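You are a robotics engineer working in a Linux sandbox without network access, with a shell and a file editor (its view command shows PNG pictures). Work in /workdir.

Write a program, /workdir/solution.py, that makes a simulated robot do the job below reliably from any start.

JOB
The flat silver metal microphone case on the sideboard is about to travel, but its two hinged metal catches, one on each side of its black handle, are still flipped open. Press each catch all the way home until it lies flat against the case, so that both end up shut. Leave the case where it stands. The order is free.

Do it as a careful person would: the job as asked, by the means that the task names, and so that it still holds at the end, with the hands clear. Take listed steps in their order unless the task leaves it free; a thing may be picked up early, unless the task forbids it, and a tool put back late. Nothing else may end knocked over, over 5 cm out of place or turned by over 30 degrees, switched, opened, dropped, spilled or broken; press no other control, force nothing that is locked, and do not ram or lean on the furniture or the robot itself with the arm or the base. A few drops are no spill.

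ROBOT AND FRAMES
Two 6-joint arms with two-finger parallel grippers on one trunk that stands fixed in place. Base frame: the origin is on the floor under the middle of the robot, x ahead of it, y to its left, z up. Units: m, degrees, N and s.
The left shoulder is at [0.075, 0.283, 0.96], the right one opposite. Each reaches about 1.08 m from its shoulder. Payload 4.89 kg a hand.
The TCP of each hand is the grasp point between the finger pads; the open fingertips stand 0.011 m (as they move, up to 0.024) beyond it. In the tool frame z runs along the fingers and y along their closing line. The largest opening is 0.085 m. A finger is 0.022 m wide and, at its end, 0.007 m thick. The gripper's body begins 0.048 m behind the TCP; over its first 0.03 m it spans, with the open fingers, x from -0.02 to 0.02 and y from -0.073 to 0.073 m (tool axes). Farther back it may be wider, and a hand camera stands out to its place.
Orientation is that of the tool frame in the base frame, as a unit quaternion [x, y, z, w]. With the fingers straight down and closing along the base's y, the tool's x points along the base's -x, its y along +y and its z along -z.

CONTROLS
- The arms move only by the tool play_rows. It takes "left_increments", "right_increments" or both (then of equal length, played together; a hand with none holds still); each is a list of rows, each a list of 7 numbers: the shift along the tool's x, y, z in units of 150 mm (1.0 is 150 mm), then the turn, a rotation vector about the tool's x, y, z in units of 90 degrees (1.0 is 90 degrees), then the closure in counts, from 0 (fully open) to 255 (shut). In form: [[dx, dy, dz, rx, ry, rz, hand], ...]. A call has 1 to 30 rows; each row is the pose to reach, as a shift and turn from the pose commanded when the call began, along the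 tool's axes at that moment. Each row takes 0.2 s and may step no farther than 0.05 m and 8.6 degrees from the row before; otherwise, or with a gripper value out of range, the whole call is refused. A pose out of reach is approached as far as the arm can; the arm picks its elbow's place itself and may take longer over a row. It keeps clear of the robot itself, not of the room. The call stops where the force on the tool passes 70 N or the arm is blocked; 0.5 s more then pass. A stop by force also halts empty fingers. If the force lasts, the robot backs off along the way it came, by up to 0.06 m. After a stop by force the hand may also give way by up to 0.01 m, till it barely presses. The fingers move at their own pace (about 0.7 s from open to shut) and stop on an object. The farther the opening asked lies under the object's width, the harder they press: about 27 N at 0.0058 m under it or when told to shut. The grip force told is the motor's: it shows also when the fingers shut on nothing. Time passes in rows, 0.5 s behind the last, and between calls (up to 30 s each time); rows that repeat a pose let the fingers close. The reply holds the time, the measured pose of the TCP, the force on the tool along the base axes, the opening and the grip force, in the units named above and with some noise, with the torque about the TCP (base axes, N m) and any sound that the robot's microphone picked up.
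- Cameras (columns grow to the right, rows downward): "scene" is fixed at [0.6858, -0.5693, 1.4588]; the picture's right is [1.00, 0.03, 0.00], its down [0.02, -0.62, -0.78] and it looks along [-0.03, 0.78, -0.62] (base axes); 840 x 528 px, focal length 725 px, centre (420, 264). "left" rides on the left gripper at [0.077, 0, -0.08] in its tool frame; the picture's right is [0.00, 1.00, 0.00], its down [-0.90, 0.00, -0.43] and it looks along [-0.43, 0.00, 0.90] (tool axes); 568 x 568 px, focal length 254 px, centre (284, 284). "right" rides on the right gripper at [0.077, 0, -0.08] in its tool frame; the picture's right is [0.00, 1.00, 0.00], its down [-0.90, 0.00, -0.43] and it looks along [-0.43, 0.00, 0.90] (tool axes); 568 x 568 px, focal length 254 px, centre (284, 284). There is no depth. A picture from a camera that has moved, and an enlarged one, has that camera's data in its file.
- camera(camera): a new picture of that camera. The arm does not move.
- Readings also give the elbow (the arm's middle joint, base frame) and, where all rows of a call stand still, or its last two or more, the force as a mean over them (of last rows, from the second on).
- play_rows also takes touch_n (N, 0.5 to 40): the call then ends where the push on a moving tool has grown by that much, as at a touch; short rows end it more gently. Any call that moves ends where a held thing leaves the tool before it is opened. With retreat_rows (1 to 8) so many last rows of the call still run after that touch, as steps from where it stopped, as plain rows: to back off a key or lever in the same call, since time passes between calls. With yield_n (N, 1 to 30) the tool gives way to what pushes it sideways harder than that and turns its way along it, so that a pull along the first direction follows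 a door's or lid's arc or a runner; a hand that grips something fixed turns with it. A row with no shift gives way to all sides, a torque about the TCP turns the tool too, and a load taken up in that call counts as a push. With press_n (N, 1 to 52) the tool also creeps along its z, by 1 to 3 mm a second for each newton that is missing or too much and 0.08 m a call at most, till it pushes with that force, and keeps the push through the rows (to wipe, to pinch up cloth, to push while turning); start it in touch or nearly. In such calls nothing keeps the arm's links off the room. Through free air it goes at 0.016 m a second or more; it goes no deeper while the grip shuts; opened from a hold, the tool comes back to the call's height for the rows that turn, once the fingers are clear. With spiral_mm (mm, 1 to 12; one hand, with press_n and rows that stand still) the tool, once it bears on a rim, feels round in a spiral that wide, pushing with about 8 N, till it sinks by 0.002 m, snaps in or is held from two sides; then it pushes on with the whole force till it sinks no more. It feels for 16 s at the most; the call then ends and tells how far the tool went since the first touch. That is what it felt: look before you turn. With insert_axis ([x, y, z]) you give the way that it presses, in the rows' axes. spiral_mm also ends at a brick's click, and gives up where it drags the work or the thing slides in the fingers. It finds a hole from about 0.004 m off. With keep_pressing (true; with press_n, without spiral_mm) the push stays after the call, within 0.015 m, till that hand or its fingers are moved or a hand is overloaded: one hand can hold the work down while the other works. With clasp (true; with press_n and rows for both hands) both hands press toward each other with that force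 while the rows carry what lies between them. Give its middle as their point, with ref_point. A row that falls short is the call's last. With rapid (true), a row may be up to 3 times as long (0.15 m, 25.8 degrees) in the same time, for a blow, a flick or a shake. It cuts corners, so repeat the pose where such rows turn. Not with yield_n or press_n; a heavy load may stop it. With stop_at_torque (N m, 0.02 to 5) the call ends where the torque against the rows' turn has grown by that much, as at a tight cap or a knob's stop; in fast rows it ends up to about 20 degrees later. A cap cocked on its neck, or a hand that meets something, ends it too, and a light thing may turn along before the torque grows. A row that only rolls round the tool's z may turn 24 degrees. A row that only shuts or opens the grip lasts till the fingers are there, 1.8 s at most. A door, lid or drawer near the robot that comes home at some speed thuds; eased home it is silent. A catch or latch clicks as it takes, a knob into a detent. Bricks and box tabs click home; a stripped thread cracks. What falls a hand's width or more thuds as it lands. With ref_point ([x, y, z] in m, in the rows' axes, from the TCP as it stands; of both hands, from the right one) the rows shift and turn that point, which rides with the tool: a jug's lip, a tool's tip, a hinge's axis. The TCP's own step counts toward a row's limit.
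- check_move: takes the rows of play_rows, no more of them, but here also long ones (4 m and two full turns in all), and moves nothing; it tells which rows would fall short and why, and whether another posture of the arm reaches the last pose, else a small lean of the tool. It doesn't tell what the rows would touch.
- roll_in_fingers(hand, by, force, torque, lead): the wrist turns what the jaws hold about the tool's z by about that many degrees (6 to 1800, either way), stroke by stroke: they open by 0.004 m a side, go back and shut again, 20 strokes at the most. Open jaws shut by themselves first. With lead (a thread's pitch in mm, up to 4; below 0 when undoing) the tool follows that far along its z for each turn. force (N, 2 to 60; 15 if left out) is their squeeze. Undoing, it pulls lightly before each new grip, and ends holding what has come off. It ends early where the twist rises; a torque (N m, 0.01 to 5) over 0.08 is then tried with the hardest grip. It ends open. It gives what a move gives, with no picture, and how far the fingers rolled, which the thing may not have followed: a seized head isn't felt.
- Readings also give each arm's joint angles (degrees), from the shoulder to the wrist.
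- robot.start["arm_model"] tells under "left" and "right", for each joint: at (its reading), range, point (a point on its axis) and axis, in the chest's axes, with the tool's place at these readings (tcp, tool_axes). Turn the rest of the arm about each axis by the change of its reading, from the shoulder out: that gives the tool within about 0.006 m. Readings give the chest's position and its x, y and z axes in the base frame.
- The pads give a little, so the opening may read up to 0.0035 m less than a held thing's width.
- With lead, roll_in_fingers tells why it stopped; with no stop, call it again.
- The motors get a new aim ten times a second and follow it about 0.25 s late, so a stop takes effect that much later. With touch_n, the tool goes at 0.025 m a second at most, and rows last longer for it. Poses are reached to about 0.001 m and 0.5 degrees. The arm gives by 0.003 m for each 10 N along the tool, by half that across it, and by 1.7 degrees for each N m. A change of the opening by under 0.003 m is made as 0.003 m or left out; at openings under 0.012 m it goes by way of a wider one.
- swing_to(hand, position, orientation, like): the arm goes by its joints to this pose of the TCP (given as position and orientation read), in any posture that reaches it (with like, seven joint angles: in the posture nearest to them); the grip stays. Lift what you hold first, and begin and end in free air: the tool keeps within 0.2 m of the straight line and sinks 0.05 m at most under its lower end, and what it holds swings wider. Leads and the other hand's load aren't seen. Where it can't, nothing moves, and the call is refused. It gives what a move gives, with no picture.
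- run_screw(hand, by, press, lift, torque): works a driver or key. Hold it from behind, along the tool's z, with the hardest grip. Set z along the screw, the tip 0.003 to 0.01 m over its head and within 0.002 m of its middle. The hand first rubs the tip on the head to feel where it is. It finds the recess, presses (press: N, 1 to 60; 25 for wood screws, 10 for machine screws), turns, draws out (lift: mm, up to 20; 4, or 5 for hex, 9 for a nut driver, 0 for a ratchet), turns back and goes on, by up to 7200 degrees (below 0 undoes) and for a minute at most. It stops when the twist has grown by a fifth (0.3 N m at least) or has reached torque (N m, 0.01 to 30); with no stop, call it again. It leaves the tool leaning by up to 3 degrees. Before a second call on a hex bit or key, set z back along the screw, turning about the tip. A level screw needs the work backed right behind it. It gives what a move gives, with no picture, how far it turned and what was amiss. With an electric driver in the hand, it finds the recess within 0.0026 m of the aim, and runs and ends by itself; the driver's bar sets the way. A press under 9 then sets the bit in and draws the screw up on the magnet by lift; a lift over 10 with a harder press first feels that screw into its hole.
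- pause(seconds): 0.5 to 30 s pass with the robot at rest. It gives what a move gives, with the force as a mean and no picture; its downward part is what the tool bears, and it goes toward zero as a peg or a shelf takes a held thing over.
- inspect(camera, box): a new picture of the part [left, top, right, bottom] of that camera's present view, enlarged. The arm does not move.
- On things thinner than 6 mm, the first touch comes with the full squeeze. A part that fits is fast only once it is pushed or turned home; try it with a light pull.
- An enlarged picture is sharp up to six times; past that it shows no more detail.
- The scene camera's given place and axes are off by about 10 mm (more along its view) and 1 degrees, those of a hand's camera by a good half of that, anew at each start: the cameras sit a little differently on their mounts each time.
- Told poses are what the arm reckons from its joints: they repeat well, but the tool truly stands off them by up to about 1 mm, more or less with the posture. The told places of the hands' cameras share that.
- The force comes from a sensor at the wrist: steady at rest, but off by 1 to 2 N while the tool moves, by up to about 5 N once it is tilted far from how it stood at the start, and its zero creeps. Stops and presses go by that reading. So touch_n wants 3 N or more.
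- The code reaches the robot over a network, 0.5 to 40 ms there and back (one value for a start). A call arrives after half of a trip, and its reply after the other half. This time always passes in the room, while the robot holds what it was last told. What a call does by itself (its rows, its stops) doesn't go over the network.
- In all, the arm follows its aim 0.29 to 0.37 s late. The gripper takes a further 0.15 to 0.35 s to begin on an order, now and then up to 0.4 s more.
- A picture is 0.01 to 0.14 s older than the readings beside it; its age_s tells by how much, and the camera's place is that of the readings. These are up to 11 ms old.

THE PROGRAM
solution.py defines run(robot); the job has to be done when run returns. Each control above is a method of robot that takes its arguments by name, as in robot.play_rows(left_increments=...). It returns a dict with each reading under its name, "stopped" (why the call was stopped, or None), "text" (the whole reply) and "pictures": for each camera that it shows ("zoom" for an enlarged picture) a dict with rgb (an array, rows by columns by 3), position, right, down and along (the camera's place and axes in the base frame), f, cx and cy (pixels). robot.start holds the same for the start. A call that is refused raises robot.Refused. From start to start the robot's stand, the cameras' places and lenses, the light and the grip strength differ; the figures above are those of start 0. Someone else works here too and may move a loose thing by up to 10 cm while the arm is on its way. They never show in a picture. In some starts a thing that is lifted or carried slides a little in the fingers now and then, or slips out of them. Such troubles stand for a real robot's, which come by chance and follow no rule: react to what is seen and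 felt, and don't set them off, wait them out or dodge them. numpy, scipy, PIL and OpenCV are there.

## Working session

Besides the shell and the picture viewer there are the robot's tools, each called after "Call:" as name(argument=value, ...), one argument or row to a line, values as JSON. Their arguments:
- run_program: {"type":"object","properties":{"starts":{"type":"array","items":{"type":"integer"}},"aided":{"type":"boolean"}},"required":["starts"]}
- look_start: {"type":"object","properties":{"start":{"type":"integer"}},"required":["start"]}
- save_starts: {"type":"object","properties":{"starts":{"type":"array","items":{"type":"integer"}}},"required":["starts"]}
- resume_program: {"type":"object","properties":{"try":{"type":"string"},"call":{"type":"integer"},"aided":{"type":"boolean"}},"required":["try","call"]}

Start 0 reads:
time: 0.0
left_position: [0.6937, 0.3548, 1.0464]
left_orientation: [0.001, 1.0, 0.001, 0.001]
left_wrist_force: [0.0, 0.0, 0.0]
left_moment: [0.0, 0.0, 0.0]
left_width: 0.0853
left_grip_force: 0.0
left_joint angles: [-6.3, 18.8, 0.0, 82.0, 101.0, 90.1, -6.3]
left_elbow: [0.197, 0.4279, 1.3623]
right_position: [0.5852, -0.2666, 1.1215]
right_orientation: [0.0, 1.0, 0.0, 0.0]
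right_wrist_force: [0.0, 0.0, 0.0]
right_moment: [0.0, 0.0, 0.0]
right_width: 0.0853
right_grip_force: 0.0
right_joint angles: [2.1, 5.3, 0.0, 87.6, 92.9, 90.0, 2.1]
right_elbow: [0.099, -0.412, 1.3829]
chest position: [-0.0002, -0.0, 0.9599]
chest axes: [[1.0, -0.0004, 0.0], [0.0004, 1.0, 0.0], [0.0, 0.0, 1.0]]
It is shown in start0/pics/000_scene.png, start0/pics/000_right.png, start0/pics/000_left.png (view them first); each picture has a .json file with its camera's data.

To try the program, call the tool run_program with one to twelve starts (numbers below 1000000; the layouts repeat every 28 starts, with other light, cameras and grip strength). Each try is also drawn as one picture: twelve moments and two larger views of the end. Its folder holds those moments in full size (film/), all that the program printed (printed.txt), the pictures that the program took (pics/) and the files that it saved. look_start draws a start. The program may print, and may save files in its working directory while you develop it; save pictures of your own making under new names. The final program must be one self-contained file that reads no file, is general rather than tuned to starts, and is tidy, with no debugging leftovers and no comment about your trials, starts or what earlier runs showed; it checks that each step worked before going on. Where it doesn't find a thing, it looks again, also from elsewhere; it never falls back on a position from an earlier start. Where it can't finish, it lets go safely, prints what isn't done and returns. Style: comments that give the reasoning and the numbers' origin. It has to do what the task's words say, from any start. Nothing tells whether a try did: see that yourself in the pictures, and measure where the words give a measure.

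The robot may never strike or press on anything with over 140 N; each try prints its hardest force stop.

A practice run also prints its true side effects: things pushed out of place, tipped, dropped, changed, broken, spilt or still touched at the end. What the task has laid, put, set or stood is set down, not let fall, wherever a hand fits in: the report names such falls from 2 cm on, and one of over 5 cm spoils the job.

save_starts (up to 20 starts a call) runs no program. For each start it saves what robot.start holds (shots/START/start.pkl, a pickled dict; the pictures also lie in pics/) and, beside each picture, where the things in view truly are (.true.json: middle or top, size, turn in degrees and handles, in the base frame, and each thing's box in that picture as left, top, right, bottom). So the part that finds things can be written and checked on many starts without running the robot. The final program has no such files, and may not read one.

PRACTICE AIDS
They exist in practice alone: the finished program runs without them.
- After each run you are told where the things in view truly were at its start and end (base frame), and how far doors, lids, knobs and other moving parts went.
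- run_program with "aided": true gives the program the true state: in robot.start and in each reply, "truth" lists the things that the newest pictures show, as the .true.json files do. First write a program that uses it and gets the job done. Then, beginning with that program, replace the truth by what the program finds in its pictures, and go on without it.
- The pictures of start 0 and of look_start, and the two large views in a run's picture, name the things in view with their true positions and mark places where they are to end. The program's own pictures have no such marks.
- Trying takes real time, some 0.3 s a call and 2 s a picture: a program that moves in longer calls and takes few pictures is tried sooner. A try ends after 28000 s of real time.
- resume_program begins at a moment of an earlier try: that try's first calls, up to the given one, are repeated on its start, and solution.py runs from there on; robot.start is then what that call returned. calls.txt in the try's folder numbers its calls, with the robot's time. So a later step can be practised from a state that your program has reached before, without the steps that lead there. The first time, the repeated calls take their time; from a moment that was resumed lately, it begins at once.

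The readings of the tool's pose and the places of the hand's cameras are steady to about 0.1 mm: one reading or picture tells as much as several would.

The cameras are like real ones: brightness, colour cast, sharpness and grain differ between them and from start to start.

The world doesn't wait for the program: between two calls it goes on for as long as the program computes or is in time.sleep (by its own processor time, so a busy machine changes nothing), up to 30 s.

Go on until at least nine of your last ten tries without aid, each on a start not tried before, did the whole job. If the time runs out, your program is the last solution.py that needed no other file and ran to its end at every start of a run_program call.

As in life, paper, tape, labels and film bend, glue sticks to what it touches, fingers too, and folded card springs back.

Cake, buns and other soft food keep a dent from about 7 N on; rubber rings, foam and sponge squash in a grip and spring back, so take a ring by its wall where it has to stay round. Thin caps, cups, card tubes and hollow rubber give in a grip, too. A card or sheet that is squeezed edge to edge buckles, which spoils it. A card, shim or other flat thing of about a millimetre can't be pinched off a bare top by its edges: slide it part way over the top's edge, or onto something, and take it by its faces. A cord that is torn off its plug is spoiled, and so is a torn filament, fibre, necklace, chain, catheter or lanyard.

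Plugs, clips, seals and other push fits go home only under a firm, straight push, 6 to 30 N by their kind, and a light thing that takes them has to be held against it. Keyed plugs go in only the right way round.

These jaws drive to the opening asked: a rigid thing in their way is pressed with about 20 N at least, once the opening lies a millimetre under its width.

```bash
cd /workdir; ls -laR . | head -50; cat start0/pics/*.json
```

```text
.:
total 16
drwxr-xr-x  4 agent agent 4096 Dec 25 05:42 .
drwxr-xr-x 22 root  root  4096 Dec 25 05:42 ..
drwxr-xr-x  2 agent agent 4096 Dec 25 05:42 pics
drwxr-xr-x  3 agent agent 4096 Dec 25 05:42 start0

./pics:
total 8
drwxr-xr-x 2 agent agent 4096 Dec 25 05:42 .
drwxr-xr-x 4 agent agent 4096 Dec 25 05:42 ..

./start0:
total 12
drwxr-xr-x 3 agent agent 4096 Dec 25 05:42 .
drwxr-xr-x 4 agent agent 4096 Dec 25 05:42 ..
drwxr-xr-x 2 agent agent 4096 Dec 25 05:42 pics

./start0/pics:
total 1524
drwxr-xr-x 2 agent agent   4096 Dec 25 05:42 .
drwxr-xr-x 3 agent agent   4096 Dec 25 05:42 ..
-rw-r--r-- 1 agent agent    194 Jan  1  1970 000_left.json
-rw-r--r-- 1 agent agent 499724 Jan  1  1970 000_left.png
-rw-r--r-- 1 agent agent    197 Jan  1  1970 000_right.json
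-rw-r--r-- 1 agent agent 423224 Jan  1  1970 000_right.png
-rw-r--r-- 1 agent agent    198 Jan  1  1970 000_scene.json
-rw-r--r-- 1 agent agent 608124 Jan  1  1970 000_scene.png
{"position": [0.6166, 0.356, 1.1261], "right": [0.0024, 1.0, 0.0027], "down": [0.9025, -0.0034, 0.4307], "along": [0.4307, 0.0014, -0.9025], "f": 254.5, "cx": 284.0, "cy": 284.0, "age_s": 0.021}{"position": [0.5083, -0.2677, 1.2014], "right": [0.0017, 1.0, 0.0005], "down": [0.9028, -0.0017, 0.4302], "along": [0.4302, -0.0003, -0.9028], "f": 254.5, "cx": 284.0, "cy": 284.0, "age_s": 0.043}{"position": [0.6858, -0.5693, 1.4588], "right": [0.9994, 0.0343, 0.0], "down": [0.0214, -0.6241, -0.7811], "along": [-0.0268, 0.7806, -0.6245], "f": 725.3, "cx": 420.0, "cy": 264.0, "age_s": 0.077}
```

View /workdir/start0/pics/000_scene.png

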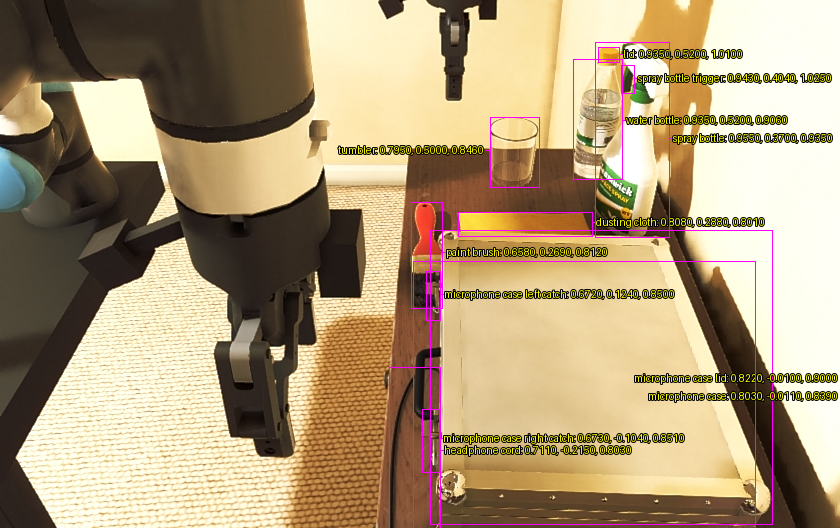

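View /workdir/start0/pics/000_right.png

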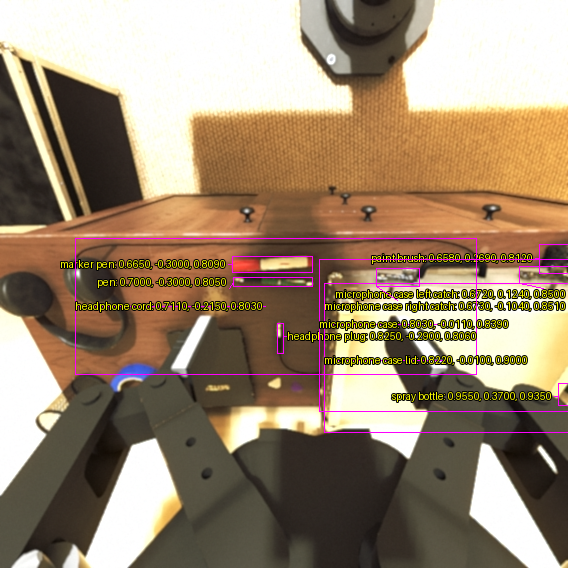

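View /workdir/start0/pics/000_left.png

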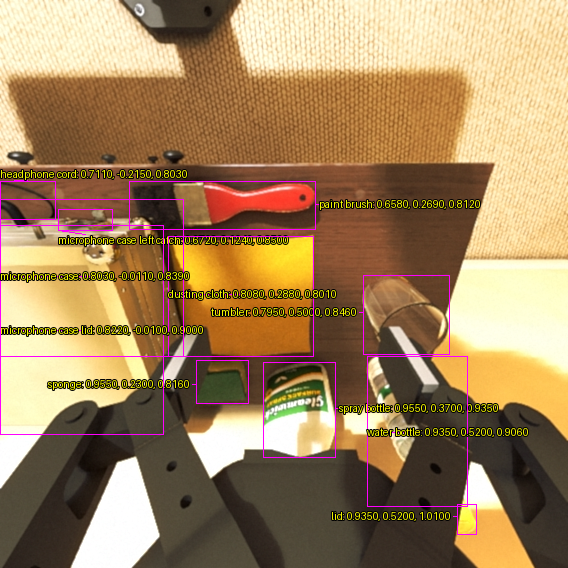

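Call:
save_starts(
  starts=[0,1,2,3,4,5,6,7,8,9,10,11,12,13],
)

```text
shots/0: start.pkl, pics/000_scene.true.json, pics/000_right.true.json, pics/000_left.true.json
shots/1: start.pkl, pics/000_scene.true.json, pics/000_right.true.json, pics/000_left.true.json
shots/2: start.pkl, pics/000_scene.true.json, pics/000_right.true.json, pics/000_left.true.json
shots/3: start.pkl, pics/000_scene.true.json, pics/000_right.true.json, pics/000_left.true.json
shots/4: start.pkl, pics/000_scene.true.json, pics/000_right.true.json, pics/000_left.true.json
shots/5: start.pkl, pics/000_scene.true.json, pics/000_right.true.json, pics/000_left.true.json
shots/6: start.pkl, pics/000_scene.true.json, pics/000_right.true.json, pics/000_left.true.json
shots/7: start.pkl, pics/000_scene.true.json, pics/000_right.true.json, pics/000_left.true.json
shots/8: start.pkl, pics/000_scene.true.json, pics/000_right.true.json, pics/000_left.true.json
shots/9: start.pkl, pics/000_scene.true.json, pics/000_right.true.json, pics/000_left.true.json
shots/10: start.pkl, pics/000_scene.true.json, pics/000_right.true.json, pics/000_left.true.json
shots/11: start.pkl, pics/000_scene.true.json, pics/000_right.true.json, pics/000_left.true.json
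shots/12: start.pkl, pics/000_scene.true.json, pics/000_right.true.json, pics/000_left.true.json
shots/13: start.pkl, pics/000_scene.true.json, pics/000_right.true.json, pics/000_left.true.json
```

Call:
save_starts(
  starts=[14,15,16,17,18,19,20,21,22,23,24,25,26,27],
)

```text
shots/14: start.pkl, pics/000_scene.true.json, pics/000_right.true.json, pics/000_left.true.json
shots/15: start.pkl, pics/000_scene.true.json, pics/000_right.true.json, pics/000_left.true.json
shots/16: start.pkl, pics/000_scene.true.json, pics/000_right.true.json, pics/000_left.true.json
shots/17: start.pkl, pics/000_scene.true.json, pics/000_right.true.json, pics/000_left.true.json
shots/18: start.pkl, pics/000_scene.true.json, pics/000_right.true.json, pics/000_left.true.json
shots/19: start.pkl, pics/000_scene.true.json, pics/000_right.true.json, pics/000_left.true.json
shots/20: start.pkl, pics/000_scene.true.json, pics/000_right.true.json, pics/000_left.true.json
shots/21: start.pkl, pics/000_scene.true.json, pics/000_right.true.json, pics/000_left.true.json
shots/22: start.pkl, pics/000_scene.true.json, pics/000_right.true.json, pics/000_left.true.json
shots/23: start.pkl, pics/000_scene.true.json, pics/000_right.true.json, pics/000_left.true.json
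shots/24: start.pkl, pics/000_scene.true.json, pics/000_right.true.json, pics/000_left.true.json
shots/25: start.pkl, pics/000_scene.true.json, pics/000_right.true.json, pics/000_left.true.json
shots/26: start.pkl, pics/000_scene.true.json, pics/000_right.true.json, pics/000_left.true.json
shots/27: start.pkl, pics/000_scene.true.json, pics/000_right.true.json, pics/000_left.true.json
```

```bash
cd /workdir; ls shots/0 shots/0/pics; cat shots/0/pics/000_scene.true.json; python3 -c "
import pickle
d=pickle.load(open('shots/0/start.pkl','rb'))
for k,v in d.items():
    if k=='pictures':
        for c,p in v.items(): print(c,{a:(b if a!='rgb' else b.shape) for a,b in p.items()})
    else: print(k,repr(v))
"; nproc; free -g; python3 -c "import cv2,scipy,numpy;print(cv2.__version__,scipy.__version__,numpy.__version__)"; pip list 2>/dev/null
```

```text
shots/0:
pics
start.pkl

shots/0/pics:
000_left.json
000_left.png
000_left.true.json
000_right.json
000_right.png
000_right.true.json
000_scene.json
000_scene.png
000_scene.true.json
{"time_s": 0.0, "things": [{"name": "microphone case left catch", "centre": [0.672, 0.124, 0.85], "handles": [[0.664, 0.141, 0.851]], "moves": "turns", "axis": [-1.0, 0.0, 0.03], "pivot": [0.671, 0.103, 0.849], "now": 70.0, "shut_open": [0.0, 70.0], "box": [426, 271, 440, 320]}, {"name": "microphone case right catch", "centre": [0.673, -0.104, 0.851], "handles": [[0.665, -0.087, 0.852]], "moves": "turns", "axis": [-1.0, 0.0, 0.03], "pivot": [0.672, -0.125, 0.85], "now": 70.0, "shut_open": [0.0, 70.0], "box": [422, 409, 439, 472]}, {"name": "paint brush", "centre": [0.658, 0.269, 0.812], "size": [0.22, 0.051, 0.017], "yaw": -86.0, "tilt": 5, "foot_top_z": [0.795, 0.83], "handles": [[0.654, 0.333, 0.817]], "box": [411, 202, 442, 308]}, {"name": "spray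 bottle trigger", "centre": [0.943, 0.404, 1.025], "handles": [[0.94, 0.41, 1.02]], "moves": "turns", "axis": [-0.94, -0.34, 0.0], "pivot": [0.944, 0.4, 1.048], "now": -0.0, "shut_open": [0.0, 20.0], "box": [621, 65, 634, 93]}, {"name": "tumbler", "centre": [0.795, 0.5, 0.846], "size": [0.08, 0.078, 0.092], "yaw": -90.0, "tilt": 0, "foot_top_z": [0.8, 0.892], "box": [490, 117, 539, 187]}, {"name": "dusting cloth", "centre": [0.808, 0.288, 0.801], "corners": [[0.708, 0.189, 0.801], [0.906, 0.193, 0.801], [0.902, 0.39, 0.802], [0.703, 0.386, 0.801]], "top_z": 0.802, "own_corners": [[0.703, 0.386, 0.801], [0.708, 0.189, 0.801], [0.906, 0.193, 0.801], [0.902, 0.39, 0.802]], "lies_open": 1.0, "box": [458, 212, 592, 236]}, {"name": "lid", "centre": [0.935, 0.52, 1.01], "size": [0.032, 0.032, 0.013], "yaw": -90.0, "tilt": 0, "foot_top_z": [1.003, 1.016], "box": [598, 47, 619, 62]}, {"name": "spray bottle", "centre": [0.955, 0.37, 0.935], "size": [0.111, 0.058, 0.27], "yaw": -70.0, "tilt": 0, "foot_top_z": [0.8, 1.07], "box": [595, 42, 669, 237]}, {"name": "marker pen", "centre": [0.665, -0.3, 0.809], "size": [0.135, 0.02, 0.018], "yaw": -86.0, "tilt": 0, "foot_top_z": [0.8, 0.818]}, {"name": "water bottle", "centre": [0.935, 0.52, 0.906], "size": [0.064, 0.064, 0.213], "yaw": -90.0, "tilt": 0, "foot_top_z": [0.8, 1.013], "box": [573, 59, 622, 179]}, {"name": "pen", "centre": [0.7, -0.3, 0.805], "size": [0.142, 0.012, 0.01], "yaw": -95.0, "tilt": 0, "foot_top_z": [0.8, 0.81]}, {"name": "headphone cord", "centre": [0.711, -0.215, 0.803], "corners": [[0.633, -0.601, 0.834], [0.641, -0.609, 0.837], [0.904, -0.142, 0.802], [0.652, 0.041, 0.802]], "top_z": 0.837, "box": [389, 367, 440, 528]}, {"name": "sponge", "centre": [0.955, 0.23, 0.816], "corners": [[0.93, 0.182, 0.829], [0.99,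 0.188, 0.803], [0.98, 0.277, 0.803], [0.921, 0.271, 0.803]], "top_z": 0.832}, {"name": "headphone plug", "centre": [0.825, -0.29, 0.806], "size": [0.07, 0.012, 0.012], "yaw": 180.0, "tilt": 2, "foot_top_z": [0.8, 0.812]}, {"name": "microphone case lid", "centre": [0.822, -0.01, 0.9], "handles": [[0.682, -0.011, 0.895]], "moves": "turns", "axis": [0.0, 1.0, 0.0], "pivot": [0.963, -0.01, 0.866], "now": -0.0, "shut_open": [0.0, 100.0], "box": [430, 230, 772, 524]}, {"name": "microphone case", "centre": [0.803, -0.011, 0.839], "size": [0.38, 0.315, 0.064], "yaw": -90.0, "tilt": 2, "foot_top_z": [0.8, 0.877], "box": [413, 261, 755, 528]}]}stopped None
text 'time: 0.0\nleft_position: [0.6937, 0.3548, 1.0464]\nleft_orientation: [0.001, 1.0, 0.001, 0.001]\nleft_wrist_force: [0.0, 0.0, 0.0]\nleft_moment: [0.0, 0.0, 0.0]\nleft_width: 0.0853\nleft_grip_force: 0.0\nleft_joint angles: [-6.3, 18.8, 0.0, 82.0, 101.0, 90.1, -6.3]\nleft_elbow: [0.197, 0.4279, 1.3623]\nright_position: [0.5852, -0.2666, 1.1215]\nright_orientation: [0.0, 1.0, 0.0, 0.0]\nright_wrist_force: [0.0, 0.0, 0.0]\nright_moment: [0.0, 0.0, 0.0]\nright_width: 0.0853\nright_grip_force: 0.0\nright_joint angles: [2.1, 5.3, 0.0, 87.6, 92.9, 90.0, 2.1]\nright_elbow: [0.099, -0.412, 1.3829]\nchest position: [-0.0002, -0.0, 0.9599]\nchest axes: [[1.0, -0.0004, 0.0], [0.0004, 1.0, 0.0], [0.0, 0.0, 1.0]]'
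time 0.0
left_position [0.6937, 0.3548, 1.0464]
left_orientation [0.001, 1.0, 0.001, 0.001]
left_wrist_force [0.0, 0.0, 0.0]
left_moment [0.0, 0.0, 0.0]
left_width 0.0853
left_grip_force 0.0
left_joint angles [-6.3, 18.8, 0.0, 82.0, 101.0, 90.1, -6.3]
left_elbow [0.197, 0.4279, 1.3623]
right_position [0.5852, -0.2666, 1.1215]
right_orientation [0.0, 1.0, 0.0, 0.0]
right_wrist_force [0.0, 0.0, 0.0]
right_moment [0.0, 0.0, 0.0]
right_width 0.0853
right_grip_force 0.0
right_joint angles [2.1, 5.3, 0.0, 87.6, 92.9, 90.0, 2.1]
right_elbow [0.099, -0.412, 1.3829]
chest position [-0.0002, -0.0, 0.9599]
chest axes [[1.0, -0.0004, 0.0], [0.0004, 1.0, 0.0], [0.0, 0.0, 1.0]]
scene {'position': array([ 0.6858, -0.5693,  1.4588]), 'right': array([0.9994, 0.0343, 0.    ]), 'down': array([ 0.0214, -0.6241, -0.7811]), 'along': array([-0.0268,  0.7806, -0.6245]), 'f': 725.3, 'cx': 420.0, 'cy': 264.0, 'age_s': 0.077, 'rgb': (528, 840, 3)}
right {'position': array([ 0.5083, -0.2677,  1.2014]), 'right': array([1.7e-03, 1.0e+00, 5.0e-04]), 'down': array([ 0.9028, -0.0017,  0.4302]), 'along': array([ 4.302e-01, -3.000e-04, -9.028e-01]), 'f': 254.5, 'cx': 284.0, 'cy': 284.0, 'age_s': 0.043, 'rgb': (568, 568, 3)}
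left {'position': array([0.6166, 0.356 , 1.1261]), 'right': array([0.0024, 1.    , 0.0027]), 'down': array([ 0.9025, -0.0034,  0.4307]), 'along': array([ 0.4307,  0.0014, -0.9025]), 'f': 254.5, 'cx': 284.0, 'cy': 284.0, 'age_s': 0.021, 'rgb': (568, 568, 3)}
arm_model {'left': {'at': [-6.26, 18.85, 0.0, 82.04, 100.95, 90.14, -6.32], 'range': [[-170.0, 170.0], [-95.0, 112.0], [0.0, 0.0], [2.0, 164.0], [-66.0, 273.0], [-170.0, 170.0], [-175.0, 175.0]], 'point': [[0.06, 0.42, 0.0], [0.0751, 0.2828, 0.0], [0.0751, 0.2828, 0.0], [0.1972, 0.428, 0.4022], [0.5799, 0.47, 0.3282], [0.5937, 0.3438, 0.3282], [0.6932, 0.3549, 0.2283]], 'axis': [[0.0, 0.0, -1.0], [-0.1091, 0.994, 0.0], [0.0, 0.0, 0.0], [-0.1091, 0.994, 0.0], [0.1091, -0.994, 0.0], [0.994, 0.1091, 0.0012], [-0.0009, -0.0025, 1.0]], 'slides': [False, False, False, False, False, False, False], 'tcp': [0.6934, 0.3553, 0.0863], 'tool_axes': [[-1.0, 0.0009, -0.0009], [0.0009, 1.0, 0.0025], [0.0009, 0.0025, -1.0]]}, 'right': {'at': [2.13, 5.27, 0.0, 87.61, 92.91, 89.99, 2.14], 'range': [[-170.0, 170.0], [-95.0, 112.0], [0.0, 0.0], [2.0, 164.0], [-66.0, 273.0], [-170.0, 170.0], [-175.0, 175.0]], 'point': [[0.06, -0.42, 0.0], [0.0549, -0.2821, 0.0], [0.0549, -0.2821, 0.0], [0.0987, -0.4116, 0.4232], [0.49, -0.397, 0.4035], [0.4852, -0.2701, 0.4035], [0.5852, -0.2663, 0.3036]], 'axis': [[0.0, 0.0, 1.0], [-0.0372, 0.9993, 0.0], [0.0, 0.0, 0.0], [-0.0372, 0.9993, 0.0], [0.0372, -0.9993, 0.0], [-0.9993, -0.0372, -0.0005], [0.0005, 0.0002, -1.0]], 'slides': [False, False, False, False, False, False, False], 'tcp': [0.5853, -0.2663, 0.1615], 'tool_axes': [[-1.0, 0.0002, -0.0005], [0.0002, 1.0, 0.0002], [0.0005, 0.0002, -1.0]]}}
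2
               total        used        free      shared  buff/cache   available
Mem:               3           0           3           0           0           3
Swap:              0           0           0
4.12.0 1.16.1 2.3.5
```

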